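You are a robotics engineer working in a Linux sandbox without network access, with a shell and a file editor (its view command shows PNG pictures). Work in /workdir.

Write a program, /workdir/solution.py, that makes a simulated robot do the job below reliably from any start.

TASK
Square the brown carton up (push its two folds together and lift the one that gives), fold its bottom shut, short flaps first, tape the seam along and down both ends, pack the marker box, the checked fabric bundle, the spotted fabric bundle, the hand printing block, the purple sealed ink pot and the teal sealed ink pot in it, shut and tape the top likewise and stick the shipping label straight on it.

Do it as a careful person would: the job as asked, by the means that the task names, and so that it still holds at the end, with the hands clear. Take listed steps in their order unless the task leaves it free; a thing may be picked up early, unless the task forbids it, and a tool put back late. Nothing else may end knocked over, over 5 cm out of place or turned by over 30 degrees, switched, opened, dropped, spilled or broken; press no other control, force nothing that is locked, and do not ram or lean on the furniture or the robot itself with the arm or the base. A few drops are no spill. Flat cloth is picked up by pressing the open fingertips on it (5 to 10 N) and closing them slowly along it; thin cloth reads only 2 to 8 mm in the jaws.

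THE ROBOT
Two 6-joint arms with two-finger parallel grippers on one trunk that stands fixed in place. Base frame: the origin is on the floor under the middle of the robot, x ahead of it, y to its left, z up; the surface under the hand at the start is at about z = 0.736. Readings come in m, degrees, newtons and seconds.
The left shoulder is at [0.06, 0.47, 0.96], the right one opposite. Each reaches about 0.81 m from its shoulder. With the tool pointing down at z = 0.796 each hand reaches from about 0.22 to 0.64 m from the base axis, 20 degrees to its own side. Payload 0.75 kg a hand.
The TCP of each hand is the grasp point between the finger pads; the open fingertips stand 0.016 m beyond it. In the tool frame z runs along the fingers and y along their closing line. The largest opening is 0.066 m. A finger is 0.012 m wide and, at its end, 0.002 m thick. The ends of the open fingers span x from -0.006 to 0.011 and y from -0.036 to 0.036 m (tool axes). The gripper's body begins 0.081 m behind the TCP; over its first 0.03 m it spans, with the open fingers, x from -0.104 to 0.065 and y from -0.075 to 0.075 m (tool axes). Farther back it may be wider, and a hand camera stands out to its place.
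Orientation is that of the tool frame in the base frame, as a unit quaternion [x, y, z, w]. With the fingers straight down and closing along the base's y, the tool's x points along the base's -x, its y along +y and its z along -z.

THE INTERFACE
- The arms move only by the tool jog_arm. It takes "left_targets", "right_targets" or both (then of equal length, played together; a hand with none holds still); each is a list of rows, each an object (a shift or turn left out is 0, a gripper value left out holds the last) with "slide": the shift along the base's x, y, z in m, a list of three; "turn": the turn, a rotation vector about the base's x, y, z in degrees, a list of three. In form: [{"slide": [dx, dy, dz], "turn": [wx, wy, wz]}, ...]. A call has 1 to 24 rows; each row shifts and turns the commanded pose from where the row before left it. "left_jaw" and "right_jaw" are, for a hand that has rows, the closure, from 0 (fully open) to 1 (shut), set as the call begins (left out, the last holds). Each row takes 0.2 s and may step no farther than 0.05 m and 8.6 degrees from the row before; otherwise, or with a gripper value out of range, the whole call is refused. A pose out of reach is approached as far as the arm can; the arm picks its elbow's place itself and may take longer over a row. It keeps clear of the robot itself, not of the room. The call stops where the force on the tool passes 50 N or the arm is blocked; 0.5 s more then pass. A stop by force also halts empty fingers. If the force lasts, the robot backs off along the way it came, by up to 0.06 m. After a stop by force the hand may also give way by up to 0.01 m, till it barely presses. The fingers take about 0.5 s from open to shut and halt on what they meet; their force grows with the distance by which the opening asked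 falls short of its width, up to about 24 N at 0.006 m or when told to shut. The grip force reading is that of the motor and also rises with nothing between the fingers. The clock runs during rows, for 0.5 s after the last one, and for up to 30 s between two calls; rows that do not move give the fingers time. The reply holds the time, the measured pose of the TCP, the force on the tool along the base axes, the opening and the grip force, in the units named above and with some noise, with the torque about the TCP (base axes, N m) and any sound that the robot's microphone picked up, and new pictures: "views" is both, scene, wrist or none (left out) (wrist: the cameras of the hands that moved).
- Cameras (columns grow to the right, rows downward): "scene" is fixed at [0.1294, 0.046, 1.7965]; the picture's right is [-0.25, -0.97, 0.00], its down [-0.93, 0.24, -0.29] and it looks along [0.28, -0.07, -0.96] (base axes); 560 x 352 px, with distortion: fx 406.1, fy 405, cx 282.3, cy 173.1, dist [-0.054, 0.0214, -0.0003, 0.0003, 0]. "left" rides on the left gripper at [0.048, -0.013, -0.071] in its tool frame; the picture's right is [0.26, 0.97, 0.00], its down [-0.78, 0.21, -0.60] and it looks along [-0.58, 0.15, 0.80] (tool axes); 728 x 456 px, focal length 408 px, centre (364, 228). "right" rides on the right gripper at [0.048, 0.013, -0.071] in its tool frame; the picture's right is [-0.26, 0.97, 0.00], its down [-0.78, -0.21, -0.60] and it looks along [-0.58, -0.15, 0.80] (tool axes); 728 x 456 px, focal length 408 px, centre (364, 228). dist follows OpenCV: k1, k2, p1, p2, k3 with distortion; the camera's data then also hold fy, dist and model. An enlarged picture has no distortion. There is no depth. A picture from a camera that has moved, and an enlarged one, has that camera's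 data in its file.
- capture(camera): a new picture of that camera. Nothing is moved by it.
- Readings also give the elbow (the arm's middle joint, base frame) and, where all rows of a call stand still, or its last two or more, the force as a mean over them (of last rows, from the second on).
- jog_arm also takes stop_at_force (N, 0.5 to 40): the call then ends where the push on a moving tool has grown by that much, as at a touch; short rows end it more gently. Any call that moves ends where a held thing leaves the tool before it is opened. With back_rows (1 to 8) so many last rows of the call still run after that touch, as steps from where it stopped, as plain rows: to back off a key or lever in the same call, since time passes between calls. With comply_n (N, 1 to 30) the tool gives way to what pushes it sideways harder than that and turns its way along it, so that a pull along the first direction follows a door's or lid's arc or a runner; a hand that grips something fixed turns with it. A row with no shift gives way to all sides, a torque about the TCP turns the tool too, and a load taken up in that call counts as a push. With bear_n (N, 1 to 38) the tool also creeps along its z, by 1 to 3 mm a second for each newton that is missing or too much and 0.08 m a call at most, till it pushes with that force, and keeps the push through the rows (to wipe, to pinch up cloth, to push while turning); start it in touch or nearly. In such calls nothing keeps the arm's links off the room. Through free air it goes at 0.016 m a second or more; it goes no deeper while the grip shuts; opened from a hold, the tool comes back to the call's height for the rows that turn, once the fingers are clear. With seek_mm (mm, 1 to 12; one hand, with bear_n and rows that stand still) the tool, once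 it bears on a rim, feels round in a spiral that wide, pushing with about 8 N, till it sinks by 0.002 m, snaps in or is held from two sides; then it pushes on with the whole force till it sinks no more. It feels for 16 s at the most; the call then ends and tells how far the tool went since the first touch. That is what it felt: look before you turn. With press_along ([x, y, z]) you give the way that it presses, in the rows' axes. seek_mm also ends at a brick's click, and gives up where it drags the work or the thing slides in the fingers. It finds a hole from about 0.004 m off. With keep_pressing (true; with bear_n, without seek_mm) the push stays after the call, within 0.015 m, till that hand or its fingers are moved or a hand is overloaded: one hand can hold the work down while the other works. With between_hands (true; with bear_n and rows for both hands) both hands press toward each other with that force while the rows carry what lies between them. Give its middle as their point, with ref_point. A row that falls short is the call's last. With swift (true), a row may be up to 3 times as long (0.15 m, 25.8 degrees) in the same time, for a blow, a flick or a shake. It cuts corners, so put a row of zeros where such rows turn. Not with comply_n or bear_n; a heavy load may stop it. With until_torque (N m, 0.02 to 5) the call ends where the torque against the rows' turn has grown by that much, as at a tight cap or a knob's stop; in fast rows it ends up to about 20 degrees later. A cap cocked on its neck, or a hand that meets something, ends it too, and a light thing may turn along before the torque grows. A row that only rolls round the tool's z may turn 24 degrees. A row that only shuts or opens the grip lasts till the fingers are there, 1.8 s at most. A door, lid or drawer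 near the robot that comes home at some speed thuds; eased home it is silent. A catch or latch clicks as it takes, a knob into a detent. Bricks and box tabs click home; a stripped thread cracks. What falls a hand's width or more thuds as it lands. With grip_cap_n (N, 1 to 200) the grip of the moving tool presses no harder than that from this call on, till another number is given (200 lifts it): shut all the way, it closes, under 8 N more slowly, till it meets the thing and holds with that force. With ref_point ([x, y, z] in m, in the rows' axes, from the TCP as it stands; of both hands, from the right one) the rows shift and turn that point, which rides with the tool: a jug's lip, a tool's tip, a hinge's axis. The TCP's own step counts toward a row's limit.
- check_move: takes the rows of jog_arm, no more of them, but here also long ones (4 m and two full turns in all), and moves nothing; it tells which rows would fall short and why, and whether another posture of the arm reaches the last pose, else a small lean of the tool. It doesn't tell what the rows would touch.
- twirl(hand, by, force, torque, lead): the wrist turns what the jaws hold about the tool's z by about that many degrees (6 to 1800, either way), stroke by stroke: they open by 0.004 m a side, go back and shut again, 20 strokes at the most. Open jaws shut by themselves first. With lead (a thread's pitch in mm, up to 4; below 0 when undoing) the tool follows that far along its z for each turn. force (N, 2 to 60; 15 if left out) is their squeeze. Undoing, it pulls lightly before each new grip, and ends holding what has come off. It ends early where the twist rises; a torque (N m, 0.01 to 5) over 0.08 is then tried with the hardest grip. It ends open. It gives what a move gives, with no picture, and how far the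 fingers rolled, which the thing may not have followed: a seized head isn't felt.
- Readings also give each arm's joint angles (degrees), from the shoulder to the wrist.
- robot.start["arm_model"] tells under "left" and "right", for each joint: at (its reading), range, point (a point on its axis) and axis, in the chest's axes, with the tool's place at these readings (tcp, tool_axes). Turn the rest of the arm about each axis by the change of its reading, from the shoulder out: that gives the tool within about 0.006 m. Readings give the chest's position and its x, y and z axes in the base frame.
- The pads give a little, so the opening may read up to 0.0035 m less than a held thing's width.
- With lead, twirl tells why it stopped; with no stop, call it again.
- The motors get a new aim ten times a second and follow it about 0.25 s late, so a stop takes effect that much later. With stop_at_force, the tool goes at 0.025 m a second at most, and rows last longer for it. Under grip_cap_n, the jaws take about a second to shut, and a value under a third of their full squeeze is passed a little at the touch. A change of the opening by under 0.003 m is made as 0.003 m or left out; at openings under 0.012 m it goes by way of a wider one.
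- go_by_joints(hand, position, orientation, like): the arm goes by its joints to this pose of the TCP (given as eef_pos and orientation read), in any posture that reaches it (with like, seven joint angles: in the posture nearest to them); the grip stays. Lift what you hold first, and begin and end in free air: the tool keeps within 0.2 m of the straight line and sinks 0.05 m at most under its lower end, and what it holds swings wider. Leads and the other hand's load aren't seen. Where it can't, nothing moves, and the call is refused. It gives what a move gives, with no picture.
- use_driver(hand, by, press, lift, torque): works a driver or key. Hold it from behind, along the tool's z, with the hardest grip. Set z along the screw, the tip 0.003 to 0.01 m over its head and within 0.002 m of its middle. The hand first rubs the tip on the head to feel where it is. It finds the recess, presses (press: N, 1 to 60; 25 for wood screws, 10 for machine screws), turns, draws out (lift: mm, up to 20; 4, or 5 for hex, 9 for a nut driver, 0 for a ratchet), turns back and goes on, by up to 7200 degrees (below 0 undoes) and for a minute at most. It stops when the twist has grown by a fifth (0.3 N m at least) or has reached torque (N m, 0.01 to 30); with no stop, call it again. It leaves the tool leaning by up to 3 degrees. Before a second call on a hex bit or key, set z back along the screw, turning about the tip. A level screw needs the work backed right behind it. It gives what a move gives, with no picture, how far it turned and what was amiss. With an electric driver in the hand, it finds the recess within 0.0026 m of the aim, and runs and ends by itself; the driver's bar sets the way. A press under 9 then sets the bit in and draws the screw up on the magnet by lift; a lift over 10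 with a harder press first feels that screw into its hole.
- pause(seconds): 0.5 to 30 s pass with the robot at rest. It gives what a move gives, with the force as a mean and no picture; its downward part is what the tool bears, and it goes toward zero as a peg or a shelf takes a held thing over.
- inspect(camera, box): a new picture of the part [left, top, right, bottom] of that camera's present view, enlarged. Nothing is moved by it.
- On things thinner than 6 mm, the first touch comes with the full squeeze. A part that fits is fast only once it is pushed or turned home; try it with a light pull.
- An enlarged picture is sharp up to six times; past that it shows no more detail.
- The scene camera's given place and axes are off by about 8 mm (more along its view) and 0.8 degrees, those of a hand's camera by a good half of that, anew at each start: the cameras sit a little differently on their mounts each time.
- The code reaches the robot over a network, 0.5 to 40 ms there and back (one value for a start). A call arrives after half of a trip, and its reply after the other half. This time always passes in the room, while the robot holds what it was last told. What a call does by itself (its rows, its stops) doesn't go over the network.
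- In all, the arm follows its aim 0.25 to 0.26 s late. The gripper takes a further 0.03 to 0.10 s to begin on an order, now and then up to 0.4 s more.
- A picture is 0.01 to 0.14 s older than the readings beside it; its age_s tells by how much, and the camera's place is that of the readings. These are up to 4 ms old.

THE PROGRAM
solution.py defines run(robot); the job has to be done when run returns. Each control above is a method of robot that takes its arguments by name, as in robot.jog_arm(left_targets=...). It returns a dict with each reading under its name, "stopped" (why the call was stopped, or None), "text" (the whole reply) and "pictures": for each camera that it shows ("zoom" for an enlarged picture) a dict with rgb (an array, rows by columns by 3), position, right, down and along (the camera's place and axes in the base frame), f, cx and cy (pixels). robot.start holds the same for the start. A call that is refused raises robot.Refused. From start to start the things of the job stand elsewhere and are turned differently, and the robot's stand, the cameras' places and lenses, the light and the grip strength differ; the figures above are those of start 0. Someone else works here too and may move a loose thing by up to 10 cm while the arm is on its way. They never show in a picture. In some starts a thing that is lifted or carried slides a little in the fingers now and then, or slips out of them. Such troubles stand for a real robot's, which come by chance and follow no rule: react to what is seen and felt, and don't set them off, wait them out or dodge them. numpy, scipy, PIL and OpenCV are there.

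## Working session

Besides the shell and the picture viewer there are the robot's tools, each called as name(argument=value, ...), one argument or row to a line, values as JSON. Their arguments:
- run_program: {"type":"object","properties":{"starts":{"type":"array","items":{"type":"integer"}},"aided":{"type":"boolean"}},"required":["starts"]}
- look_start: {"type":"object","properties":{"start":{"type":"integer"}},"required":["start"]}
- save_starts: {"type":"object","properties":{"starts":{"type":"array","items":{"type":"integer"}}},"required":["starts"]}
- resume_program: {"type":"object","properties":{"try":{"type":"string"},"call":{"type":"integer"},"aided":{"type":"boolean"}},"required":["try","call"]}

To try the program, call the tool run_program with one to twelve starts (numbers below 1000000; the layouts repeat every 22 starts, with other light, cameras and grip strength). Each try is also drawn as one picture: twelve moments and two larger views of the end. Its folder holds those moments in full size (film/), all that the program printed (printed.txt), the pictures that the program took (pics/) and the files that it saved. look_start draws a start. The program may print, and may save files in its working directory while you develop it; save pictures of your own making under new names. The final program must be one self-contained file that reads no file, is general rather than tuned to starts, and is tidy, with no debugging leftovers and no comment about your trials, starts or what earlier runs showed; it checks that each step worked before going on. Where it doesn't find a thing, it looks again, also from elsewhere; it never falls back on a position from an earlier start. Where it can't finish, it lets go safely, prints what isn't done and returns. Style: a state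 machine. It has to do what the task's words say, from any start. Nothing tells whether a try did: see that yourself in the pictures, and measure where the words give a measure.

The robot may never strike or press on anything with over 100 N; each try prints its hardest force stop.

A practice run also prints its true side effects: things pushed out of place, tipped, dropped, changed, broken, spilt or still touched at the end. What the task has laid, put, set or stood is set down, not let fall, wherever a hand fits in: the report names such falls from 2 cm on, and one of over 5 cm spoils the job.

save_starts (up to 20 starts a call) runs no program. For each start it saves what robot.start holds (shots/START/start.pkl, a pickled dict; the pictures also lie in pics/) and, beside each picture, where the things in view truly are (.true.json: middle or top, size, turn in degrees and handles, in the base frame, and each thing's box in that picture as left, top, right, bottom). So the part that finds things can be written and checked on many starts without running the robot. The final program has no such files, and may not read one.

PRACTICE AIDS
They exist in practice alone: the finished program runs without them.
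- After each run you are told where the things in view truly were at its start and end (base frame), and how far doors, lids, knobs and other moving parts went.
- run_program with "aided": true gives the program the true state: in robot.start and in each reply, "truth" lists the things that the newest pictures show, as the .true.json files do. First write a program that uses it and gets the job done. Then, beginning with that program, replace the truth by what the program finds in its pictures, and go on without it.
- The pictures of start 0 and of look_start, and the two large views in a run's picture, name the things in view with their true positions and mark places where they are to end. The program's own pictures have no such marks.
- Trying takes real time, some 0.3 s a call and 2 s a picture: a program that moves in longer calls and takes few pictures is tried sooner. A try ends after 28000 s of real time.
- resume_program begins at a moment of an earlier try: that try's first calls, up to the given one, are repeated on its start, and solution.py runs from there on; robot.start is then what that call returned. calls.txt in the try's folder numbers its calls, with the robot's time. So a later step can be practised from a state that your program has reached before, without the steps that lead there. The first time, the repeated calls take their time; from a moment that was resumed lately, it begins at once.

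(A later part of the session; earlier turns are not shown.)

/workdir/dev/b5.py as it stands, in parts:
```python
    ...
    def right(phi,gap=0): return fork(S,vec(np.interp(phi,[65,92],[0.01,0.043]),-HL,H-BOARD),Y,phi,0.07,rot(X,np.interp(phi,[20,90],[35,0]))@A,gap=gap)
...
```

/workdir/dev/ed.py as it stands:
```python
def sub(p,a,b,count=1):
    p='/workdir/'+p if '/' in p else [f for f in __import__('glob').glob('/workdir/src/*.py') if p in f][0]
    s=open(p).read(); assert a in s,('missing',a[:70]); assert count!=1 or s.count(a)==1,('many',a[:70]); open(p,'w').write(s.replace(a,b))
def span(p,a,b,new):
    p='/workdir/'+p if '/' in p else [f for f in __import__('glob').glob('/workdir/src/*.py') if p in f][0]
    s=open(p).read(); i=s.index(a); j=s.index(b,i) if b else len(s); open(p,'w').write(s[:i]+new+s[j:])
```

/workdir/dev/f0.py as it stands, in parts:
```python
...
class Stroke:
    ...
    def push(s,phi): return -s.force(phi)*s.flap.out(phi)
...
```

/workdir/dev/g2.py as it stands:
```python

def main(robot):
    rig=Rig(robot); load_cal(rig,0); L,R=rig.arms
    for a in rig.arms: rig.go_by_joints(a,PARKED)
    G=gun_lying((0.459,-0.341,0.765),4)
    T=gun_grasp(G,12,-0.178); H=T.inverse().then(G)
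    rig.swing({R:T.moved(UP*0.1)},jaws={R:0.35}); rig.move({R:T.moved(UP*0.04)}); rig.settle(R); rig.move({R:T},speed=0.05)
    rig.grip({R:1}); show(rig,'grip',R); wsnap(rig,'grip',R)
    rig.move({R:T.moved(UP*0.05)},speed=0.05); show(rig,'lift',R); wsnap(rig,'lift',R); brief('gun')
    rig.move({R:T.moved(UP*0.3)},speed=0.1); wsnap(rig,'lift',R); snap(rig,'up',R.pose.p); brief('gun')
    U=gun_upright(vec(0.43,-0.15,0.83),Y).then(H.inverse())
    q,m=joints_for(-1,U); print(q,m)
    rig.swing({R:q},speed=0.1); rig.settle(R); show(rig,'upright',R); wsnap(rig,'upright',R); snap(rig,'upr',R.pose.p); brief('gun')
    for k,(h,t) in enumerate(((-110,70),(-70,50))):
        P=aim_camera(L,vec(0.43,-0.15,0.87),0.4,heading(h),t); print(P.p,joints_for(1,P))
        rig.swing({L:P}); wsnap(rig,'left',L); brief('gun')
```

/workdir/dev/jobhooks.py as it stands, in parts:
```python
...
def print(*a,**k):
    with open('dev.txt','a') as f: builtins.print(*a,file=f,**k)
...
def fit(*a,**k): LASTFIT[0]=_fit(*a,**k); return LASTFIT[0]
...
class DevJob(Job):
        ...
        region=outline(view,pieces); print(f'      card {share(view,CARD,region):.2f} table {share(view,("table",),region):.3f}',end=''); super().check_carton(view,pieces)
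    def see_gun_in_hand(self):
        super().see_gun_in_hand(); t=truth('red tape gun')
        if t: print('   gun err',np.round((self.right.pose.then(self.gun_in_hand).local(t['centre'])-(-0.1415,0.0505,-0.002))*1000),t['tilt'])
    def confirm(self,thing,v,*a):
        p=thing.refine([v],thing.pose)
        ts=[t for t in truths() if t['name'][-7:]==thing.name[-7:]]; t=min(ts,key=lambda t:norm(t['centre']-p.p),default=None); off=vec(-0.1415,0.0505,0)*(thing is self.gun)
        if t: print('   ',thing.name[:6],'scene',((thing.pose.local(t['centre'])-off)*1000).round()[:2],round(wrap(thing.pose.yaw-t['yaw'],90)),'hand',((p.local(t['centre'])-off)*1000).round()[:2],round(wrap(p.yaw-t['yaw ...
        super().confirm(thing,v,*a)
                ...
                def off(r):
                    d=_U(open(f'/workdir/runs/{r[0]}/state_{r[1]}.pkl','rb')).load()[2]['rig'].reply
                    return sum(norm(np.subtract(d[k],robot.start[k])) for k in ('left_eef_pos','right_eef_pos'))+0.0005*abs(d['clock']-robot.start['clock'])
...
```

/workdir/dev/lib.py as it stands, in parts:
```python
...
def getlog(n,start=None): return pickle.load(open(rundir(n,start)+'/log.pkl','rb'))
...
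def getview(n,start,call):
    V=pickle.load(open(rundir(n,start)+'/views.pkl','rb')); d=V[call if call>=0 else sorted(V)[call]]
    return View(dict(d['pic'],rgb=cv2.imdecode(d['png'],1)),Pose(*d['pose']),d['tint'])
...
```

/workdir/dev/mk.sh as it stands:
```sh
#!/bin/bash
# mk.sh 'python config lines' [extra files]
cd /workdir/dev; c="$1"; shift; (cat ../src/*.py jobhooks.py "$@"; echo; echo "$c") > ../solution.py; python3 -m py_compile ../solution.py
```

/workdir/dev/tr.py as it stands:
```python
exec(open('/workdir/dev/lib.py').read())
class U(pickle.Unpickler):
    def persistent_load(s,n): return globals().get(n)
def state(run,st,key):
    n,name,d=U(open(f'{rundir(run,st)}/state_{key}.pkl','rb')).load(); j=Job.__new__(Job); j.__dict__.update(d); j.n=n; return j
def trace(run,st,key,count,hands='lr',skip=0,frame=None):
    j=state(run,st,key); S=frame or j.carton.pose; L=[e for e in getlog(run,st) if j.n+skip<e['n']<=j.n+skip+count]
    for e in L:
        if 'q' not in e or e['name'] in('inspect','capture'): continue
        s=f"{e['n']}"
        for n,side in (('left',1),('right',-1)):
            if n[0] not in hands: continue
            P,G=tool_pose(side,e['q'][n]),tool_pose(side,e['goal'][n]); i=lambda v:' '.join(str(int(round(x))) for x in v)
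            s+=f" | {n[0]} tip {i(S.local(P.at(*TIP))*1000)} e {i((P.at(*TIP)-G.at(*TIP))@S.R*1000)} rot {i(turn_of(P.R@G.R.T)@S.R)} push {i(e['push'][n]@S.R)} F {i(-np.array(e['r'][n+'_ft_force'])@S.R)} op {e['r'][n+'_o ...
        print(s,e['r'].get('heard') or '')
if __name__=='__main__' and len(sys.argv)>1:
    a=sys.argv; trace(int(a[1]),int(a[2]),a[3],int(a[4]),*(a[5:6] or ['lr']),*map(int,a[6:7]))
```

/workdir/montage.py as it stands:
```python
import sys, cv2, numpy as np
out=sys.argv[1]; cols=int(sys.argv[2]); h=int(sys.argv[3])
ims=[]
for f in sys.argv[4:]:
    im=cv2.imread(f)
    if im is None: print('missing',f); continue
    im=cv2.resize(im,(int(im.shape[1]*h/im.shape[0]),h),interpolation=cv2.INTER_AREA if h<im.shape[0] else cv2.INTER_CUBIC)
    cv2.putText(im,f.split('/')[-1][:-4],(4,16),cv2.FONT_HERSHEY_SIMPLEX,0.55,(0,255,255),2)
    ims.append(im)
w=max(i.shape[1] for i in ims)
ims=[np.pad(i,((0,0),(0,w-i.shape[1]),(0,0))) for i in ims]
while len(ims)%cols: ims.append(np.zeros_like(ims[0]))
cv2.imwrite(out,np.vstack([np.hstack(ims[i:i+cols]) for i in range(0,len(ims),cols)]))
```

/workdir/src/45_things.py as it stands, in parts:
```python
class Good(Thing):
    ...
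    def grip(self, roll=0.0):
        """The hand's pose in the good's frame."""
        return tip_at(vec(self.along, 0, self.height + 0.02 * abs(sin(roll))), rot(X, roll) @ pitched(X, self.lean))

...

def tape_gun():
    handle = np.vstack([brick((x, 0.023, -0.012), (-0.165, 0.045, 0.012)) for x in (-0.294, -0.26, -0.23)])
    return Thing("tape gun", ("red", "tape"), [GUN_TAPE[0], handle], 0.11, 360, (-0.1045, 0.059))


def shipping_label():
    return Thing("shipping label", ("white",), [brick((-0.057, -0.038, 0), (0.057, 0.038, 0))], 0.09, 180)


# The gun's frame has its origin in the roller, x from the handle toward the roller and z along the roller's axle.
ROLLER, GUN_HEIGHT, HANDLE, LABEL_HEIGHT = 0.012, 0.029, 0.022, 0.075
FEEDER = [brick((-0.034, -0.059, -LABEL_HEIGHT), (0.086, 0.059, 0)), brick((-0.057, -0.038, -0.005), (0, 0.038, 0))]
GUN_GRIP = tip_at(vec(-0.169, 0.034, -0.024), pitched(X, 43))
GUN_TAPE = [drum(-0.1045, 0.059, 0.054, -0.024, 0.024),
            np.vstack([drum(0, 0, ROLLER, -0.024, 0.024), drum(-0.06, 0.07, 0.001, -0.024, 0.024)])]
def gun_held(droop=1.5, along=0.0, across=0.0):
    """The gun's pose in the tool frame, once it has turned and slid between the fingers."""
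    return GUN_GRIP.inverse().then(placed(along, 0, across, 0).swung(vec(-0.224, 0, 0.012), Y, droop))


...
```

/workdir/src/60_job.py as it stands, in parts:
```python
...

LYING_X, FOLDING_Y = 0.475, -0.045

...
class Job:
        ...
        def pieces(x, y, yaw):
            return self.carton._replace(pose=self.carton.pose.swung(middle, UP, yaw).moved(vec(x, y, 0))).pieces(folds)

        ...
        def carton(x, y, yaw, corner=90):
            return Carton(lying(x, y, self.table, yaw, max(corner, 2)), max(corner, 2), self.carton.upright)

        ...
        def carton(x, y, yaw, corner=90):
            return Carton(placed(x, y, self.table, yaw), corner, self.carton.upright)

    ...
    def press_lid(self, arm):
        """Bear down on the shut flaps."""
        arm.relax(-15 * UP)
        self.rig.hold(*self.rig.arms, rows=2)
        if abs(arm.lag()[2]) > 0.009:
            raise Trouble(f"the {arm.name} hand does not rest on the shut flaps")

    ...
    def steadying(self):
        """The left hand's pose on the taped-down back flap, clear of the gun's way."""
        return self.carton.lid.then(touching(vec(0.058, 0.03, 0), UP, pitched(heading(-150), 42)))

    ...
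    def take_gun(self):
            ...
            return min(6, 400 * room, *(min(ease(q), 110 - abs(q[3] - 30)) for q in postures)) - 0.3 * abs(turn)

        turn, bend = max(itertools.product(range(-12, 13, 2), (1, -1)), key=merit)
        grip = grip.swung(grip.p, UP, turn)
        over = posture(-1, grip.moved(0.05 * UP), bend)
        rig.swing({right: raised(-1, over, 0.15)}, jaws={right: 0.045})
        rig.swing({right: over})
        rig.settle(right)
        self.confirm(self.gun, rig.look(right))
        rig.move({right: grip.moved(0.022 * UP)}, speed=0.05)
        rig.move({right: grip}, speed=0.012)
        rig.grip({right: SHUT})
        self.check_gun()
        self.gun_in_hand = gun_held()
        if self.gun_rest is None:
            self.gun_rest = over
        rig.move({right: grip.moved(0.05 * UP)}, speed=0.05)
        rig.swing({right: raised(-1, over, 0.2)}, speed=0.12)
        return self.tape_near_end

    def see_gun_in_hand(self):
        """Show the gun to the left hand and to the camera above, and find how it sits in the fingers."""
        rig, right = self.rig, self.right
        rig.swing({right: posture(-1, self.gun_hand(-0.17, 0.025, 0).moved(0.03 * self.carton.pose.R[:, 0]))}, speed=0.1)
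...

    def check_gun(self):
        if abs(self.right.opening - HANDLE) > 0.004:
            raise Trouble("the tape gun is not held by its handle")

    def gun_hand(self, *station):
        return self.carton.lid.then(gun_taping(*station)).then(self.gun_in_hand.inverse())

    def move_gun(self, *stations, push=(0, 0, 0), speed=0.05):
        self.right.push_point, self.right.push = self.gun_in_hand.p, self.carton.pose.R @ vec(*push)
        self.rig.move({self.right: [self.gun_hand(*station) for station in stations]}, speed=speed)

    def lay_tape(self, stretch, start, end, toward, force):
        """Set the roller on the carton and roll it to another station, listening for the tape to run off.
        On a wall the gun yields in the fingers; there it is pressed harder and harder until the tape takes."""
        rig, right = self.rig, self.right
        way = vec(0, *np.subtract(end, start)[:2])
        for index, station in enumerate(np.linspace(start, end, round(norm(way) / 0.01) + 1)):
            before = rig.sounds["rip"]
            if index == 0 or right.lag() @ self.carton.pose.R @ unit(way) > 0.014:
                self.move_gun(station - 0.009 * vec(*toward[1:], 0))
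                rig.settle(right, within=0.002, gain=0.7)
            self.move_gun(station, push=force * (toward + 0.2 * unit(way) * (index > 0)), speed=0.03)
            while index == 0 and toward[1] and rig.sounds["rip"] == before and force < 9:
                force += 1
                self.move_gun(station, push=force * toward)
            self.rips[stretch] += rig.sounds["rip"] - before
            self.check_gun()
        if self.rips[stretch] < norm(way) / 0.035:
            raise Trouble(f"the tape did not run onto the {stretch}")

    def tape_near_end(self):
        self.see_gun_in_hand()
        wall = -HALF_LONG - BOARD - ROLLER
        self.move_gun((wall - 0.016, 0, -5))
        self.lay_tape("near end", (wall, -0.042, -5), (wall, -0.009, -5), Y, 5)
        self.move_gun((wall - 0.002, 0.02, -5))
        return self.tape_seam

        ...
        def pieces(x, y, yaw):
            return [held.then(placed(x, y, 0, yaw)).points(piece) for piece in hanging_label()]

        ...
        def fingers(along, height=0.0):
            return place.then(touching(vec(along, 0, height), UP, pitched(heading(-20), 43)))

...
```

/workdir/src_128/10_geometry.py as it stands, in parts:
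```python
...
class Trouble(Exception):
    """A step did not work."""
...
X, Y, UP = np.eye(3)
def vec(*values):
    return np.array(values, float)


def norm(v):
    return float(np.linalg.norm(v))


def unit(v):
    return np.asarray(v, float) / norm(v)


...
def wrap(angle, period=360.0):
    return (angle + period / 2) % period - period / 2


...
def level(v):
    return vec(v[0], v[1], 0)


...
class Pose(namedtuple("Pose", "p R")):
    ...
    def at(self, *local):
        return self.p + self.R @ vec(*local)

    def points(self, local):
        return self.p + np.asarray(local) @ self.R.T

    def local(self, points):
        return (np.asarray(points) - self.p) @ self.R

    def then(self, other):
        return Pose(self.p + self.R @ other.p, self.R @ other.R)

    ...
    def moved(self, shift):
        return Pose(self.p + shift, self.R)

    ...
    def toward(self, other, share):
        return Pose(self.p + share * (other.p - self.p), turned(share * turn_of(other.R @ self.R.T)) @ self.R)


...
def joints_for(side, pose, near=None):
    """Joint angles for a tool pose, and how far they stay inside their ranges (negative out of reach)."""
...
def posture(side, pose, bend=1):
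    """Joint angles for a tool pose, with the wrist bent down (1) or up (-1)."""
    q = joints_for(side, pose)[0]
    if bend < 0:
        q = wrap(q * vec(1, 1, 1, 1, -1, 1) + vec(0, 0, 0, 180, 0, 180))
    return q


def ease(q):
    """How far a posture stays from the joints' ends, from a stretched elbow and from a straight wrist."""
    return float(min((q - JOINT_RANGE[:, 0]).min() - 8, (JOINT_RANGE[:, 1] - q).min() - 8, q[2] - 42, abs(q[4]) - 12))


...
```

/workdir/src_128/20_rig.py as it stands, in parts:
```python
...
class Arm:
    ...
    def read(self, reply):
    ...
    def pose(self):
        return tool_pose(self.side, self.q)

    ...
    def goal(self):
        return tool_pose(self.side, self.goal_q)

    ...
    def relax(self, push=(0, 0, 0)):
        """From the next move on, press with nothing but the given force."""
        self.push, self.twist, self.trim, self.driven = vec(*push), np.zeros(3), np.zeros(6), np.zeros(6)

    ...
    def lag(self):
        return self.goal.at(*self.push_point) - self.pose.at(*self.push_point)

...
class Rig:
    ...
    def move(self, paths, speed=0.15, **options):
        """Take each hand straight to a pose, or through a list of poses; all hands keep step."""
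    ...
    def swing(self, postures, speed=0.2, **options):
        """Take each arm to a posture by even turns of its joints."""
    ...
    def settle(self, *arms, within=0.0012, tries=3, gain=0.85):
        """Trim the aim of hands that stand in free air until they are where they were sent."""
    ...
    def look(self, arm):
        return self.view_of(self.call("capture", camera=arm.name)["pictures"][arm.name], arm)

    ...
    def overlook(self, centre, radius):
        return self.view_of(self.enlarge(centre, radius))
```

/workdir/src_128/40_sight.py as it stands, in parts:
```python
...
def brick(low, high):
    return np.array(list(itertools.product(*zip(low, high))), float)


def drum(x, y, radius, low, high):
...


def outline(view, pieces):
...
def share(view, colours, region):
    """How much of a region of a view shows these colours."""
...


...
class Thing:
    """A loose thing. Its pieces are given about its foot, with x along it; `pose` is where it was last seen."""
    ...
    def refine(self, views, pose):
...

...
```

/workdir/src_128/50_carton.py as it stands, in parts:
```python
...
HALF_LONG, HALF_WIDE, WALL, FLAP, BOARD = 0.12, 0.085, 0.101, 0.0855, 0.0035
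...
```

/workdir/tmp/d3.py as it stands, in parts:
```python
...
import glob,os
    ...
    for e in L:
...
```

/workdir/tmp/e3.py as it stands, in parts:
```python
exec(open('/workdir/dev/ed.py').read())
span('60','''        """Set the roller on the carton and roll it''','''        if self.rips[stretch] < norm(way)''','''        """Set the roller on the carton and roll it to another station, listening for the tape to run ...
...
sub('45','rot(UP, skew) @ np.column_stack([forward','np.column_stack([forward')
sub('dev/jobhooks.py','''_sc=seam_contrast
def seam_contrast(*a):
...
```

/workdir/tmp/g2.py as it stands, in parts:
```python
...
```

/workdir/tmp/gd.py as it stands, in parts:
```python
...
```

```bash
cd /workdir; python3 tmp/d3.py 128; python3 tmp/g2.py 128_15_0 128_18_0 128_18_1 128_5_0 128_5_1 128_4_0 128_4_1 128_8_0; grep -n "far end\|tape_far" runs/128_start1[58]/dev.txt
```

```text
128  1 grip 33     r.r./ 2    r.../-1 |
128 12 grip 33     r..r/ 4    r..r/ 2 |    r.r./ 8    r.r./ 6 |
128 14 grip 33     r..r/ 0    r..r/ 0 |    rr.r/ 0    rr../ 0 |
128 15 grip 21   ..rr.r/19 ......../11 | ......r.......r./30        / 0 |
128 16 grip 32     rr../ 6    rr../ 6 |    rr../ 6    r.r./ 6 |
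128 18 grip 26    .r..r/13    rr.r/ 3 |    r.../ 9    r.../11 |
128  2 grip 33     rr.r/ 2    r..r/ 2 |    r..r/ 2    r..r/ 2 |
128  4 grip 33    .r..r/ 7    rr../ 7 |   .rr.r/ 7    r.r./ 5 |
128  5 grip 22     r..r/ 2    r..r/ 2 |    r..r/14    r.r./10 |
128  6 grip 33     r..r/ 8    r.r./ 7 |    r.r./ 1    r..r/ 1 |
128  8 grip 33     r..r/ 0    r.r./ 0 |    r.r./ 0    rr../ 0 |
128  9 grip 32     r..r/ 2    r..r/ 3 |    r..r/ 3    rr../ 2 |
128_15_0: -0,116,15/6N/8/c3 -1,145,-0/0N/11/c3RIP -2,150,-15/0N/11/c2 1,147,-15/0N/11/c1 1,146,-14/0N/11/c-0 3,105,-13/5N/11/c-38 2,103,-11/6N/11/c-39 2,95,-7/7N/11/c-47 2,90,-6/8N/11/c-51 1,84,-4/9N/11/c-54 1,86,-15/9N/11/c-56 0,85,-25/9N/11/c-57 1,85,-33/9N/11/c-57
128_18_0: 4,113,17/6N/3/c3RIP 0,145,-3/0N/3/c3 0,149,-18/0N/3/c3 -2,145,-21/0N/3/c3 0,145,-18/0N/3/c3 2,146,-12/0N/3/c3 0,139,-15/5N/3/c-7RIP -0,138,-26/5N/3/c-8RIP -0,139,-34/5N/3/c-8 0,139,-40/5N/3/c-8RIP 2,140,-36/2N/3/c-8SNAP 2,149,32/0N/0/c-8
128_18_1: 3,113,14/6N/0/c0RIP -0,143,-5/0N/0/c0 -1,148,-19/0N/0/c0 -2,144,-20/0N/0/c0 -0,145,-16/0N/0/c0 1,128,-15/5N/9/c0RIP -0,127,-23/5N/11/c0 0,127,-30/5N/11/c0 -0,127,-40/5N/11/c0 0,128,-39/2N/11/c0 -1,148,29/0N/3/c0SNAP
128_5_0: -2,129,9/6N/2/c1 -1,145,-1/0N/2/c1 1,151,-16/0N/2/c1 -1,146,-17/0N/2/c1 -1,144,-15/0N/2/c1 0,134,-14/5N/2/c0RIP -0,134,-25/5N/2/c0 -1,134,-31/5N/2/c0 -1,134,-39/5N/2/c0RIP 0,134,-39/2N/2/c0SNAP -0,146,28/0N/2/c0
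128_5_1: -0,116,10/6N/10/c-1RIP -0,143,-3/0N/10/c-1 -1,147,-19/0N/10/c-1 0,144,-16/0N/10/c-1 -1,143,-20/5N/10/c-1RIP -2,144,-25/5N/10/c-1 -2,144,-35/5N/10/c-1RIP -2,144,-43/5N/10/c-1 -3,146,-42/2N/10/c-1RIP -1,148,25/0N/10/c-1SNAP
128_4_0: -0,113,12/6N/5/c-1RIP 1,143,-2/0N/5/c-1 1,146,-16/0N/5/c-1 0,142,-20/5N/7/c-1RIP -0,141,-28/5N/5/c-4RIP 0,141,-34/5N/5/c-4 -1,141,-44/5N/5/c-4 1,143,-41/2N/5/c-4RIP, SNAP -0,151,26/0N/5/c-4
128_4_1: -1,117,11/6N/5/c-4RIP -1,144,-2/0N/5/c-4 -0,149,-18/0N/5/c-4 0,147,-17/0N/5/c-4 -1,144,-16/0N/5/c-4 -2,141,-20/5N/5/c-4RIP -2,141,-25/5N/5/c-4 -1,141,-33/5N/5/c-4RIP -2,141,-43/5N/5/c-4 -2,142,-42/2N/5/c-4RIP, SNAP -1,147,26/0N/5/c-4
128_8_0: -1,117,12/6N/0/c1 -1,144,-5/0N/0/c1 1,150,-20/0N/0/c1 0,147,-19/0N/0/c1 -0,144,-17/0N/0/c1 -0,143,-16/0N/0/c1 -1,140,-13/5N/0/c1RIP -3,139,-18/5N/0/c-2 -3,139,-29/5N/0/c-2RIP -3,139,-38/5N/0/c-2 -4,140,-38/2N/0/c-2RIP, SNAP -4,147,28/0N/0/c-2
runs/128_start15/dev.txt:46:== 300 tape_far_end t=417 k=0.68
runs/128_start15/dev.txt:47:   far end rips 0 snaps 0 calls 11 [  1.  85. -33.]
runs/128_start15/dev.txt:48:tape_far_end: the tape did not run onto the far end
runs/128_start18/dev.txt:38:== 270 tape_far_end t=389 k=0.69
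runs/128_start18/dev.txt:39:   far end rips 3 snaps 0 calls 8 [  0. 139. -40.]
runs/128_start18/dev.txt:142:== 723 tape_far_end1 t=1066 k=0.68
runs/128_start18/dev.txt:143:   far end rips 1 snaps 0 calls 7 [ -0. 127. -40.]
runs/128_start18/dev.txt:175:== 868 tape_far_end2 t=1263 k=0.68
runs/128_start18/dev.txt:176:   far end rips 0 snaps 0 calls 16 [ -6.  84. -45.]
runs/128_start18/dev.txt:177:tape_far_end: the tape gun is not held by its handle
```

```bash
cd /workdir; grep -n "def ease" -A8 src/10_geometry.py; grep -n "JOINT_RANGE =" -A2 src/10_geometry.py; cat > tmp/c.py <<'E'
exec(open('/workdir/dev/cv.py').read())
for run,st in ((128,18),(128,5),(128,12),(124,13)):
  for k in ('','1'):
    try: j=state(run,st,'tape_far_end'+k)
    except Exception: continue
    wall = HALF_LONG + BOARD + ROLLER
    q=j.right.goal_q; s=''
    for lean in (25,40,55,62,70):
        for z in (-0.015,-0.041):
            q,m=joints_for(-1,j.gun_hand(wall,z,lean),q)
        if lean>50: s+=f' | {lean} {q.round().astype(int)} {ease(q):.0f}'
    print(run,st,k,s)
E
python3 tmp/c.py; grep -h "half rips" runs/128_start*/dev.txt | awk '{print $1,$2,$4}' | sort | uniq -c
```

```text
210:def ease(q):
211-    """How far a posture stays from the joints' ends, from a stretched elbow and from a straight wrist."""
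212-    return float(min((q - JOINT_RANGE[:, 0]).min() - 8, (JOINT_RANGE[:, 1] - q).min() - 8, q[2] - 42, abs(q[4]) - 12))
213-
214-
215-def weight_torques(side, q):
216-    """The torques (N m) with which the arm's own weight loads its joints."""
217-    tool, axes, points = linkage(side, q)
218-    base, elbow, wrist = points[1:4]
158:JOINT_RANGE = np.array([[-175, 175], [-104, 70], [2, 178], [-175, 175], [-105, 126], [-175, 175]], float)
159-UPPER_ARM, FOREARM, HAND = vec(0.06, 0, 0.3), 0.3, 0.1997
160-
128 18   | 55 [ 92  47  49 113 -78  28] 7 | 62 [ 94  53  43 108 -82  25] 1 | 70 [ 95  61  35 103 -86  20] -7
128 18 1  | 55 [ 93  48  62 109 -71  42] 14 | 62 [ 95  55  56 105 -76  39] 7 | 70 [ 97  63  48 101 -81  34] -1
128 5   | 55 [ 92  45  54 110 -74  32] 12 | 62 [ 93  51  49 106 -78  29] 7 | 70 [ 95  58  42 101 -82  24] 0
128 5 1  | 55 [ 93  54  51 111 -76  37] 8 | 62 [ 94  62  42 108 -81  32] -0 | 70 [ 96  73  27 103 -86  24] -15
128 12   | 55 [ 92  44  56 111 -74  31] 14 | 62 [ 94  49  51 107 -78  29] 9 | 70 [ 95  56  45 102 -82  25] 3
128 12 1  | 55 [ 92  55  50 111 -76  37] 7 | 62 [ 94  63  40 108 -81  31] -2 | 70 [ 96  75  23 104 -87  22] -19
124 13 1  | 55 [ 88  57  45 112 -75  33] 3 | 62 [ 90  65  34 108 -80  27] -8 | 70 [ 91  80  12 104 -85  15] -30
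      2 far half 4
     20 far half 5
      1 far half 9
      1 near half 14
      1 near half 15
      4 near half 6
     17 near half 7
      2 near half 8
```

```bash
cd /workdir; cat tmp/v1.py; grep -n "take_gun\|tape_near\|gun err\|tape g" runs/128_start{15,18,1}/dev.txt | cut -c1-140; python3 - <<'E'
import pickle
for s in (15,18):
    V=pickle.load(open(f'/workdir/runs/128_start{s}/views.pkl','rb')); print(s,[(k,v['cam'][0]) for k,v in V.items() if v['cam']!='zoom' and k>100])
E
```

```text
exec(open('/workdir/dev/cv.py').read())
fs=[]
for x in sys.argv[3:]:
    run,st,n=map(int,x.split('_')); V=pickle.load(open(f'/workdir/runs/{run}_start{st}/views.pkl','rb')); n=min(k for k in V if k>=n)
    cv2.imwrite(f'/workdir/tmp/v_{st}_{n}.png',getview(run,st,n).rgb[:,:,::-1]); fs.append(f'/workdir/tmp/v_{st}_{n}.png')
import os; os.system(f'python3 /workdir/montage.py /workdir/tmp/m.png {sys.argv[1]} {sys.argv[2]} '+' '.join(fs))
runs/128_start15/dev.txt:29:== 198 take_gun t=292 k=0.68
runs/128_start15/dev.txt:30:    tape g scene [-3.  1.] 1 hand [-15.   1.] 1 sh 0.40
runs/128_start15/dev.txt:32:take_gun: stopped in row 5 (right hand): the held thing left the tool; the commanded pose is now the measured on
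runs/128_start15/dev.txt:37:== 221 take_gun1 t=322 k=0.68
runs/128_start15/dev.txt:38:    tape g scene [-4.  0.] 0 hand [-13.  -0.] 0 sh 0.39
runs/128_start15/dev.txt:39:== 236 tape_near_end t=343 k=0.68
runs/128_start15/dev.txt:40:   gun err [0. 1. 3.] 88
runs/128_start15/dev.txt:60:== 357 take_gun2 t=504 k=0.68
runs/128_start15/dev.txt:61:    tape g scene [-3.  0.] 1 hand [-12.  -0.] 1 sh 0.38
runs/128_start15/dev.txt:62:== 370 tape_near_end1 t=523 k=0.68
runs/128_start15/dev.txt:63:   gun err [22. -0.  3.] 89
runs/128_start15/dev.txt:67:tape_seam: the tape gun is not held by its handle
runs/128_start15/dev.txt:73:== 430 take_gun3 t=607 k=0.68
runs/128_start15/dev.txt:74:    tape g scene [-3.  1.] 1 hand [-15.  -1.] 1 sh 0.37
runs/128_start15/dev.txt:75:== 445 tape_near_end2 t=627 k=0.68
runs/128_start15/dev.txt:76:   gun err [24.  0.  3.] 88
runs/128_start15/dev.txt:80:tape_seam: the tape gun is not held by its handle
runs/128_start15/dev.txt:88:== 523 take_gun4 t=734 k=0.68
runs/128_start15/dev.txt:89:    tape g scene [-3.  0.] 1 hand [-18.  -0.] 1 sh 0.39
runs/128_start15/dev.txt:90:take_gun: the tape gun has been moved
runs/128_start18/dev.txt:29:== 201 take_gun t=300 k=0.69
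runs/128_start18/dev.txt:30:    tape g scene [-3. -2.] 0 hand [-5. -3.] 2 sh 0.79
runs/128_start18/dev.txt:31:== 213 tape_near_end t=319 k=0.69
runs/128_start18/dev.txt:32:   gun err [1. 0. 0.] 85
runs/128_start18/dev.txt:133:== 656 take_gun1 t=979 k=0.68
runs/128_start18/dev.txt:134:    tape g scene [-4. -2.] 1 hand [-5. -3.] 2 sh 0.78
runs/128_start18/dev.txt:135:== 670 tape_near_end1 t=999 k=0.68
runs/128_start18/dev.txt:136:   gun err [ 1.  0. -0.] 85
runs/128_start18/dev.txt:166:== 784 take_gun2 t=1166 k=0.68
runs/128_start18/dev.txt:167:    tape g scene [-4. -2.] 1 hand [-6. -3.] 2 sh 0.80
runs/128_start18/dev.txt:168:== 799 tape_near_end2 t=1187 k=0.68
runs/128_start18/dev.txt:169:   gun err [14.  1.  5.] 88
runs/128_start18/dev.txt:177:tape_far_end: the tape gun is not held by its handle
runs/128_start18/dev.txt:188:== 908 take_gun3 t=1329 k=0.68
runs/128_start18/dev.txt:189:    tape g scene [-4. -3.] 1 hand [-7. -3.] 1 sh 0.78
runs/128_start18/dev.txt:191:take_gun: stopped in row 10 (right hand): the force on the tool passed its limit at 58 N (the readings are from
runs/128_start1/dev.txt:36:== 235 take_gun t=343 k=0.82
runs/128_start1/dev.txt:37:    tape g scene [0. 0.] 0 hand [-2. -1.] 1 sh 0.80
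runs/128_start1/dev.txt:38:== 250 tape_near_end t=364 k=0.82
runs/128_start1/dev.txt:39:   gun err [-5. -1. -3.] 89
runs/128_start1/dev.txt:135:== 675 take_gun1 t=992 k=0.58
runs/128_start1/dev.txt:136:    tape g scene [ 1. -1.] 1 hand [-2. -1.] 1 sh 0.80
runs/128_start1/dev.txt:137:== 690 tape_near_end1 t=1012 k=0.58
runs/128_start1/dev.txt:140:tape_near_end: stopped in row 7 (right hand): the held thing left the tool; the commanded pose is now the measur
runs/128_start1/dev.txt:145:== 701 take_gun2 t=1028 k=0.58
runs/128_start1/dev.txt:146:take_gun: the right arm cannot take the posture [-13.  79.  12.  43.  90. -92.]
runs/128_start1/dev.txt:151:== 712 take_gun3 t=1042 k=0.58
runs/128_start1/dev.txt:152:take_gun: the right arm cannot take the posture [-10.  79.  12.  42.  97. -99.]
runs/128_start1/dev.txt:165:== 769 take_gun4 t=1130 k=0.55
runs/128_start1/dev.txt:166:take_gun: the right arm cannot take the posture [  -9.   79.   12.   42.  101. -104.]
runs/128_start1/dev.txt:179:== 826 take_gun5 t=1218 k=0.55
runs/128_start1/dev.txt:180:take_gun: the right arm cannot take the posture [-10.  79.  12.  42.  97. -99.]
15 [(206, 'r'), (231, 'r'), (241, 'l'), (365, 'r'), (375, 'l'), (440, 'r'), (450, 'l'), (532, 'r')]
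18 [(208, 'r'), (217, 'l'), (301, 'l'), (302, 'r'), (372, 'l'), (393, 'l'), (424, 'l'), (459, 'l'), (491, 'l'), (525, 'l'), (554, 'l'), (665, 'r'), (674, 'l'), (753, 'l'), (754, 'r'), (760, 'l'), (761, 'r'), (794, 'r'), (803, 'l'), (918, 'r')]
```

```bash
cd /workdir; python3 tmp/v1.py 3 300 128_15_206 128_18_208 128_18_217 128_18_218 128_18_803 128_18_918
```

```text
(no output)
```

View /workdir/tmp/m.png

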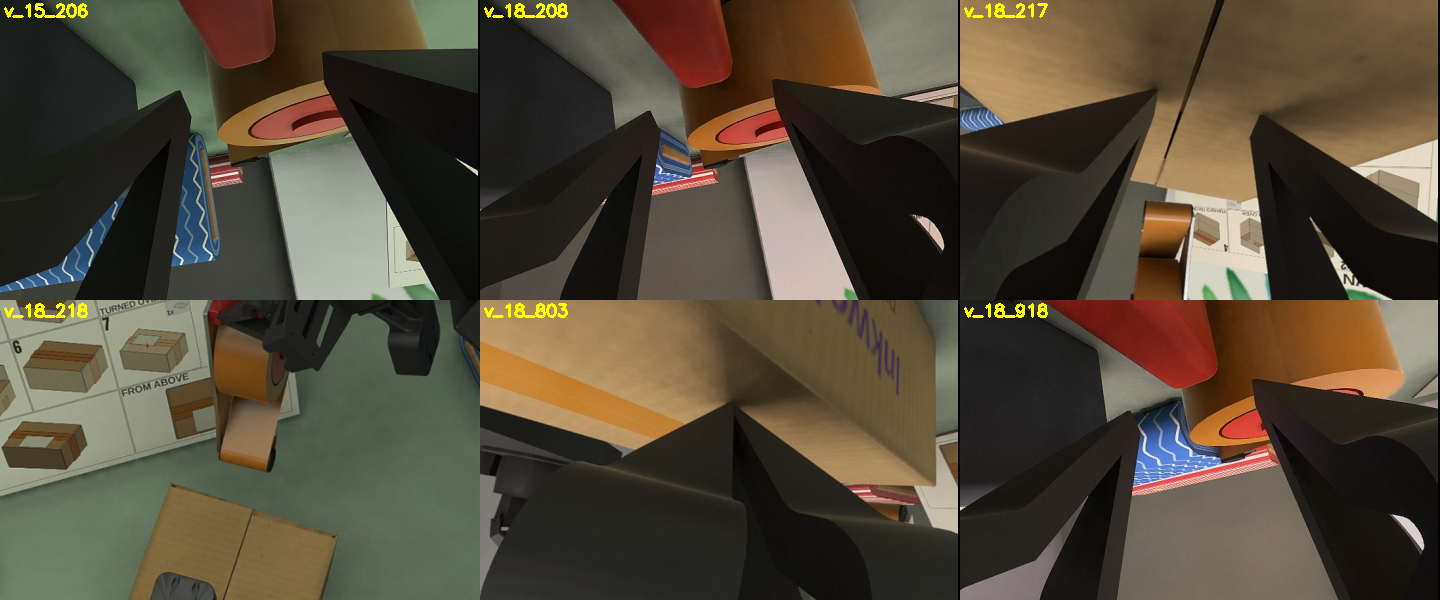

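```bash
cd /workdir; grep -n "def getview" -A8 dev/lib.py; cat > tmp/c.py <<'E'
exec(open('/workdir/dev/cv.py').read())
import glob
g=tape_gun(); H=Thing('h',('red',),[g.pieces[1]],0.1,360); H2=Thing('h',('red',),[g.pieces[1],drum(-0.1045,0.059,0.036,0.024,0.024)],0.1,360)
for d in sorted(glob.glob('/workdir/runs/128_start*')):
  run,st=map(int,d.split('/')[-1].split('_start')); V=pickle.load(open(d+'/views.pkl','rb')); L=getlog(run,st)
  for f in sorted(glob.glob(d+'/state_tape_near_end*.pkl'))[:1]:
    j=state(run,st,f.split('state_')[1][:-4]); n=max(k for k in V if k<=j.n and V[k]['cam']=='right'); v=getview(run,st,n)
    t=[t for e in L if e['n']<=n for t in e['r'].get('truth') or [] if t['name']=='red tape gun'][-1]
    s=f'{st}'
    for T in (None,g,H,H2):
        p=T.refine([v],j.gun.pose) if T else j.gun.pose
        s+=f" | {((p.local(t['centre'])-vec(-0.1415,0.0505,0))*1000).round()[:2]} {wrap(p.yaw-t['yaw'],90):.0f}"+(f" {share(v,T.colours,outline(v,T.at(p))):.2f} d{norm(p.at(*T.middle)-j.gun.pose.at(*T.middle))*1000:.0f}" if T else '')
    print(s)
E
python3 tmp/c.py
```

```text
19:def getview(n,start,call):
20-    V=pickle.load(open(rundir(n,start)+'/views.pkl','rb')); d=V[call if call>=0 else sorted(V)[call]]
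21-    return View(dict(d['pic'],rgb=cv2.imdecode(d['png'],1)),Pose(*d['pose']),d['tint'])
22-COL=dict(table=(0,90,0),grey=(90,90,90),card=(200,140,60),tape=(255,200,0),red=(255,0,0),blue=(0,0,255),teal=(0,200,200),purple=(160,0,255),pink=(255,120,200),green=(0,255,0),lilac=(200,180,255),white=(255,255,255))
23-def classes(v):
24-    im=np.zeros_like(v.rgb)
25-    for k,c in COL.items(): im[v.colours[k]]=c
26-    return im
27-def drawn(v,pieces,col=(0,255,255),im=None):
1 | [0. 0.] -0 | [-2. -1.] 1 0.80 d2 | [-9.  0.] 0 0.91 d9 | [-5.  1.] -0 0.82 d5
12 | [5. 4.] -1 | [6. 3.] 0 0.78 d1 | [-2.  4.] -0 0.90 d7 | [1. 5.] -1 0.83 d4
14 | [-6.  3.] 1 | [-7.  2.] 1 0.70 d1 | [-18.   3.] 1 0.89 d11 | [-11.   4.] -0 0.84 d5
15 | [-4.  0.] 0 | [-13.  -0.] 0 0.39 d9 | [-12.  -0.] 0 0.87 d8 | [-7.  0.] 0 0.70 d3
16 | [0. 0.] 0 | [-3. -0.] 2 0.76 d3 | [-8.  1.] 1 0.91 d9 | [-6.  1.] 0 0.82 d6
18 | [-3. -2.] 0 | [-5. -3.] 2 0.79 d2 | [-20.  -3.] 1 0.84 d17 | [-8. -2.] 1 0.80 d5
2 | [-8. -1.] 1 | [-19.  -1.] 1 0.50 d10 | [-21.  -1.] 1 0.90 d13 | [-15.  -0.] 0 0.83 d7
4 | [ 3. -1.] 0 | [ 2. -2.] 1 0.80 d1 | [-8. -1.] 0 0.88 d11 | [-3. -1.] -0 0.80 d7
5 | [3. 1.] -0 | [1. 1.] 1 0.76 d3 | [-8.  1.] 0 0.88 d11 | [-1.  2.] 0 0.79 d4
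6 | [ 4. -2.] 1 | [ 2. -3.] 2 0.70 d2 | [-17.  -2.] 1 0.86 d21 | [-3. -2.] 1 0.83 d6
8 | [-0. -3.] 0 | [-1. -3.] 1 0.76 d1 | [-15.  -2.] -0 0.94 d15 | [-10.  -1.] -1 0.88 d10
9 | [6. 4.] 0 | [6. 1.] 1 0.75 d2 | [-3.  3.] -0 0.91 d9 | [-3.  3.] -1 0.82 d9
```

```bash
cd /workdir; python3 tmp/gd.py 128_1_686_694 128_15_208_212 128_12_317_321 | cut -c1-150; sed -n 176,192p runs/128_start18/dev.txt | cut -c1-150;  python3 tmp/gd.py 128_18_884_893 128_18_917_921| cut -c1-150
```

```text
-- 128_1_686_694
686 jog_a 3 t 1003 [ 21  28 130  24 -22 -13] g [ 0. -0. -1.] op 0.045 0.0 [  0  -1 -19] 0 1  
687 jog_a 10 t 1006 [ 21  32 129  21 -25 -10] g [ 0. -0. -1.] op 0.045 0.1 [-2  0  4] 6 1  
688 jog_a 3 t 1007 [ 21  32 129  21 -25  -9] g [ 0. -0. -1.] op 0.0217 33.1 [-2  1  4] 6 1  
689 jog_a 5 t 1009 [ 21  23 130  32 -17 -21] g [ 0.  0. -1.] op 0.0215 32.7 [ -6   0 -39] 2 2  
690 jog_a 15 t 1012 [ 21  -5 119  31 -16 -21] g [-0.6 -0.1 -0.8] op 0.0215 33.2 [-11   1 -45] 21 37  
691 jog_a 10 t 1015 [ 22   4 104  27 -11  27] g [-0.3 -0.8 -0.5] op 0.0215 32.4 [-13   2 -45] 51 59  
692 go_by 0 t 1016 [ 23   4 104  27  12  28] g [-0.  -0.7 -0.7] op 0.0215 33.0 [-13   1 -46] 46 47  
693 jog_a 13 t 1018 [24  9 94 27 20 55] g [ 0.3 -0.8 -0.4] op 0.0 26.3 [] [] 66 thud row 7 (
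694 jog_a 1 t 1019 [24  9 94 27 21 55] g [ 0.3 -0.8 -0.4] op 0.0 25.5 [] [] 65  
-- 128_15_208_212
208 jog_a 10 t 304 [ 18  27 144  22 -35  -4] g [ 0. -0. -1.] op 0.0448 0.1 [ 2 -1  3] 6 1  
209 jog_a 3 t 305 [ 18  27 144  22 -35  -4] g [ 0. -0. -1.] op 0.0218 21.3 [1 2 2] 6 1  
210 jog_a 6 t 307 [ 18  16 145  30 -25 -15] g [ 0.  0. -1.] op 0.0218 21.5 [1 1 1] 4 3  
211 jog_a 16 t 309 [ 17   6 141  30 -25 -14] g [-0.2 -0.1 -1. ] op 0.0 16.7 [ -56  -41 -132] 0 12  row 5 (
212 jog_a 1 t 310 [ 17   5 141  30 -25 -15] g [-0.2 -0.1 -1. ] op 0.0 16.6 [ -55  -39 -132] 0 12  
-- 128_12_317_321
317 jog_a 0 t 447 [ 66  17  53 157 -65   9] g [ 1.  -0.3  0. ] op 0.0218 32.5 [ 3  1 -2] 88 93  
318 jog_a 13 t 450 [ 48   4  89 108 -45 -11] g [ 0.2 -1.  -0.2] op 0.022 32.7 [ 3  3 -5] 80 79  
319 jog_a 12 t 453 [ 31  -9 123  63 -25 -33] g [-0.5 -0.4 -0.8] op 0.022 33.5 [ 7  4 -3] 46 40  
320 jog_a 14 t 457 [ 31  18 135  62 -26 -33] g [-0. -0. -1.] op 0.0 23.2 [ 50  36 -65] 0 2 thud row 14 
321 go_by 0 t 458 [ 31  18 135  61 -26 -32] g [-0. -0. -1.] op 0.0 22.5 [ 50  36 -65] 0 2  
   far end rips 0 snaps 0 calls 16 [ -6.  84. -45.]
tape_far_end: the tape gun is not held by its handle
       
== 886 review_flaps2 t=1281 k=0.68
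890 STOPPED stopped in row 15 (right hand): the held thing left the tool; the commanded pose is now the measured
890 NOTE heard: thud
review_flaps: stopped in row 15 (right hand): the held thing left the tool; the commanded pose is now the measured one
== 890 review_flaps3 t=1296 k=0.68
      card 0.98 table 0.019   905  seen [ 0.401 -0.042] 50 th 90/None err [1. 0. 1.] 0.2 t90 
      site off 9 -1
== 905 steady_lid1 t=1321 k=0.68
      lid l lag [ 2. -1.  2.]
== 908 take_gun3 t=1329 k=0.68
    tape g scene [-4. -3.] 1 hand [-7. -3.] 1 sh 0.78
920 STOPPED stopped in row 10 (right hand): the force on the tool passed its limit at 58 N (the readings are fro
take_gun: stopped in row 10 (right hand): the force on the tool passed its limit at 58 N (the readings are from after the stop); the commanded pose is
== 920 give_up t=1343 k=0.68
-- 128_18_884_893
884 jog_a 1 t 1280 [ 93  51  60 110 -73  39] g [ 0.5 -0.8 -0. ] op 0.0283 26.0 [-14  12   2] 70 88  
885 jog_a 2 t 1281 [ 88  50  64 110 -72  38] g [ 0.5 -0.9 -0.1] op 0.0283 26.1 [-13  12   2] 69 85  
886 inspe 0 t 0 [ 88  50  64 110 -72  38] g [ 0.5 -0.9 -0.1] op None None [-13  12   2] 69 85  
887 jog_a 13 t 1284 [ 93  45  52 114 -79  29] g [ 0.6 -0.8 -0. ] op 0.0218 26.0 [-8  0 11] 74 89 snap 
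888 jog_a 15 t 1288 [ 55  11  94  72 -52   8] g [-0.2 -1.  -0.1] op 0.0218 25.9 [-10   1  14] 90 83  
889 jog_a 14 t 1292 [ 20 -21 134  32 -27 -13] g [-0.7 -0.3 -0.7] op 0.0218 26.0 [-11   0  16] 74 48  
890 jog_a 16 t 1296 [ 20  10 147  32 -27 -13] g [-0.1 -0.  -1. ] op 0.0 20.2 [ 36 -40 -84] 0 4 thud row 15 
891 jog_a 0 t 1296 [ 20  10 147  32 -27 -13] g [-0.1 -0.  -1. ] op 0.0 20.1 [ 36 -40 -84] 0 4  
892 jog_a 0 t 1298 [ 20  10 147  32 -27 -13] g [-0.1 -0.  -1. ] op 0.0 21.0 [ 36 -40 -84] 0 4  
893 jog_a 0 t 1300 [ 20  10 147  32 -27 -13] g [-0.1 -0.  -1. ] op 0.0 20.5 [ 36 -40 -84] 0 4  
-- 128_18_917_921
917 jog_a 1 t 1339 [ 19  21 133  69 -27 -36] g [ 0. -0. -1.] op 0.0449 0.0 [ -6   3 -46] 0 2  
918 captu 0 t 0 [ 19  21 133  69 -27 -36] g [ 0. -0. -1.] op None None [ -6   3 -46] 0 2  
919 jog_a 3 t 1340 [ 19  27 133  60 -29 -27] g [ 0. -0. -1.] op 0.0449 0.1 [ -6   3 -17] 0 2  
920 jog_a 10 t 1343 [ 20  29 133  57 -31 -24] g [ 0.  0. -1.] op 0.0449 0.1 [-4  2 -7] 0 2  row 10 
921 jog_a 1 t 1344 [ 20  29 133  57 -31 -24] g [ 0.  0. -1.] op 0.0449 0.0 [-4  3 -7] 0 2  
```

```bash
cd /workdir; cat > tmp/e.py <<'E'
exec(open('/workdir/dev/ed.py').read())
span('45','def tape_gun():','def shipping_label','''def tape_gun():
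    return Thing("tape gun", ("red", "tape"), [GUN_TAPE[0], GUN_RED[0]], 0.11, 360, (-0.1045, 0.059))


def gun_from_near(pose):
    """The gun's handle and hub alone: in the hand's shadow the roll loses its colour."""
    gun = Thing("tape gun", ("red",), GUN_RED, 0.11, 360)
    gun.pose = pose
    return gun


''')
sub('45','''GUN_TAPE = [''','''GUN_RED = [np.vstack([brick((x, 0.023, -0.012), (-0.165, 0.045, 0.012)) for x in (-0.294, -0.26, -0.23)]),
           drum(-0.1045, 0.059, 0.036, 0.024, 0.024)]
GUN_TAPE = [''')
sub('60','self.confirm(self.gun, rig.look(right))','self.confirm(gun_from_near(self.gun.pose), rig.look(right), 0.017)')
sub('60','''        self.gun_in_hand = gun_held()
        if self.gun_rest is None:
            self.gun_rest = over
        rig.move({right: grip.moved(0.05 * UP)}, speed=0.05)
''','''        if self.gun_rest is None:
            self.gun_rest = over
        rig.move({right: grip.moved(0.05 * UP)}, speed=0.05)
        sunk = -self.fit_gun([rig.look(right)], "red", GUN_RED)[2]
        if sunk > 0.014:
            rig.move({right: grip.moved(sunk * UP)}, speed=0.02)
            raise Trouble("the tape gun slides in the fingers")
        self.gun_in_hand = gun_held()
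''')
span('60','    def see_gun_in_hand','    def check_gun','''    def fit_gun(self, views, colour, pieces):
        """How the gun has turned and slid between the fingers."""
        hand = self.right.pose
        return fit(views, (colour,), lambda *slip: [hand.then(gun_held(*slip)).points(piece) for piece in pieces],
                   (1.5, 0, 0), (3, 0.004, 0.002), stiffness=30, doubt=0.25)

    def see_gun_in_hand(self):
        """Show the gun to the camera above, and to the left hand if that faces it."""
        rig, right = self.rig, self.right
        rig.swing({right: posture(-1, self.gun_hand(-0.17, 0.025, 0).moved(0.03 * self.carton.pose.R[:, 0]))}, speed=0.1)
        self.check_gun()
        views = [rig.overlook(right.pose.at(*self.gun_in_hand.p), 0.15)]
        if norm(self.left.goal.p - self.steadying.p) > 0.03:
            views.append(rig.look(self.left))
        self.gun_in_hand = gun_held(*self.fit_gun(views, "tape", GUN_TAPE))

''')
span('60','    def move_gun','    def tape_near_end','''    def move_gun(self, *stations, push=(0, 0, 0), speed=0.05):
        """While the gun presses on an end, the left hand bears against it, or the carton would slide."""
        left, right = self.left, self.right
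        right.push_point, right.push = self.gun_in_hand.p, self.carton.pose.R @ vec(*push)
        left.push = -BEARING * UP - 0.6 * level(right.push) - 0.6 * abs(push[1]) * UP
        self.rig.move({right: [self.gun_hand(*station) for station in stations], left: [left.goal] * len(stations)}, speed=speed)

    def lay_tape(self, stretch, start, end, toward, force):
        """Set the roller on the carton and roll it to another station, listening for the tape to run off.
        On a wall the gun yields in the fingers; if the tape is silent there, the gun is pressed harder and harder."""
        rig, right = self.rig, self.right
        way, rips = vec(0, *np.subtract(end, start)[:2]), []
        last = round(norm(way) / 0.01)
        for index, station in enumerate(np.linspace(start, end, last + 1)):
            if index == 0 or right.lag() @ self.carton.pose.R @ unit(way) > 0.014:
                self.move_gun(station - 0.009 * vec(*toward[1:], 0))
                rig.settle(right, within=0.002, gain=0.7)
            self.move_gun(station, push=force * (toward + 0.2 * unit(way) * (index > 0)), speed=0.03)
            due = toward[1] and index in (0, last) and not any(rips[1:])
            while due and not rig.sounds["rip"] and force < 9 and right.opening < HANDLE + 0.002:
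                force += 1
                self.move_gun(station, push=force * toward)
            rips.append(rig.sounds.pop("rip", 0))
            self.rips[stretch] += rips[-1]
            self.check_gun()
        if self.rips[stretch] < norm(way) / 0.035:
            raise Trouble(f"the tape did not run onto the {stretch}")

''')
sub('60','''        self.see_gun_in_hand()
''','''        self.see_gun_in_hand()
        self.rig.sounds.clear()
''')
sub('60','arm.relax(-15 * UP)','arm.relax(-BEARING * UP)')
sub('60','LYING_X, FOLDING_Y = 0.475, -0.045','LYING_X, FOLDING_Y, BEARING = 0.475, -0.045, 15')
sub('dev/jobhooks.py','''    def see_gun_in_hand(self):''','''    def fit_gun(self,*a):
        s=super().fit_gun(*a); print('   slip',len(a[0]),a[1],(s*(1,1000,1000)).round(1)); return s
    def see_gun_in_hand(self):''')
sub('dev/jobhooks.py',"(thing is self.gun)","(thing.name=='tape gun')")
E
python3 tmp/e.py; dev/mk.sh "SNAPS=('tape_far_end',); RESUME=[('128_start15','take_gun1'),('128_start18','take_gun1'),('128_start18','take_gun2'),('128_start1','take_gun1')]; STOP='turn_straight take_label REVIEW'"
```

```text
(no output)
```

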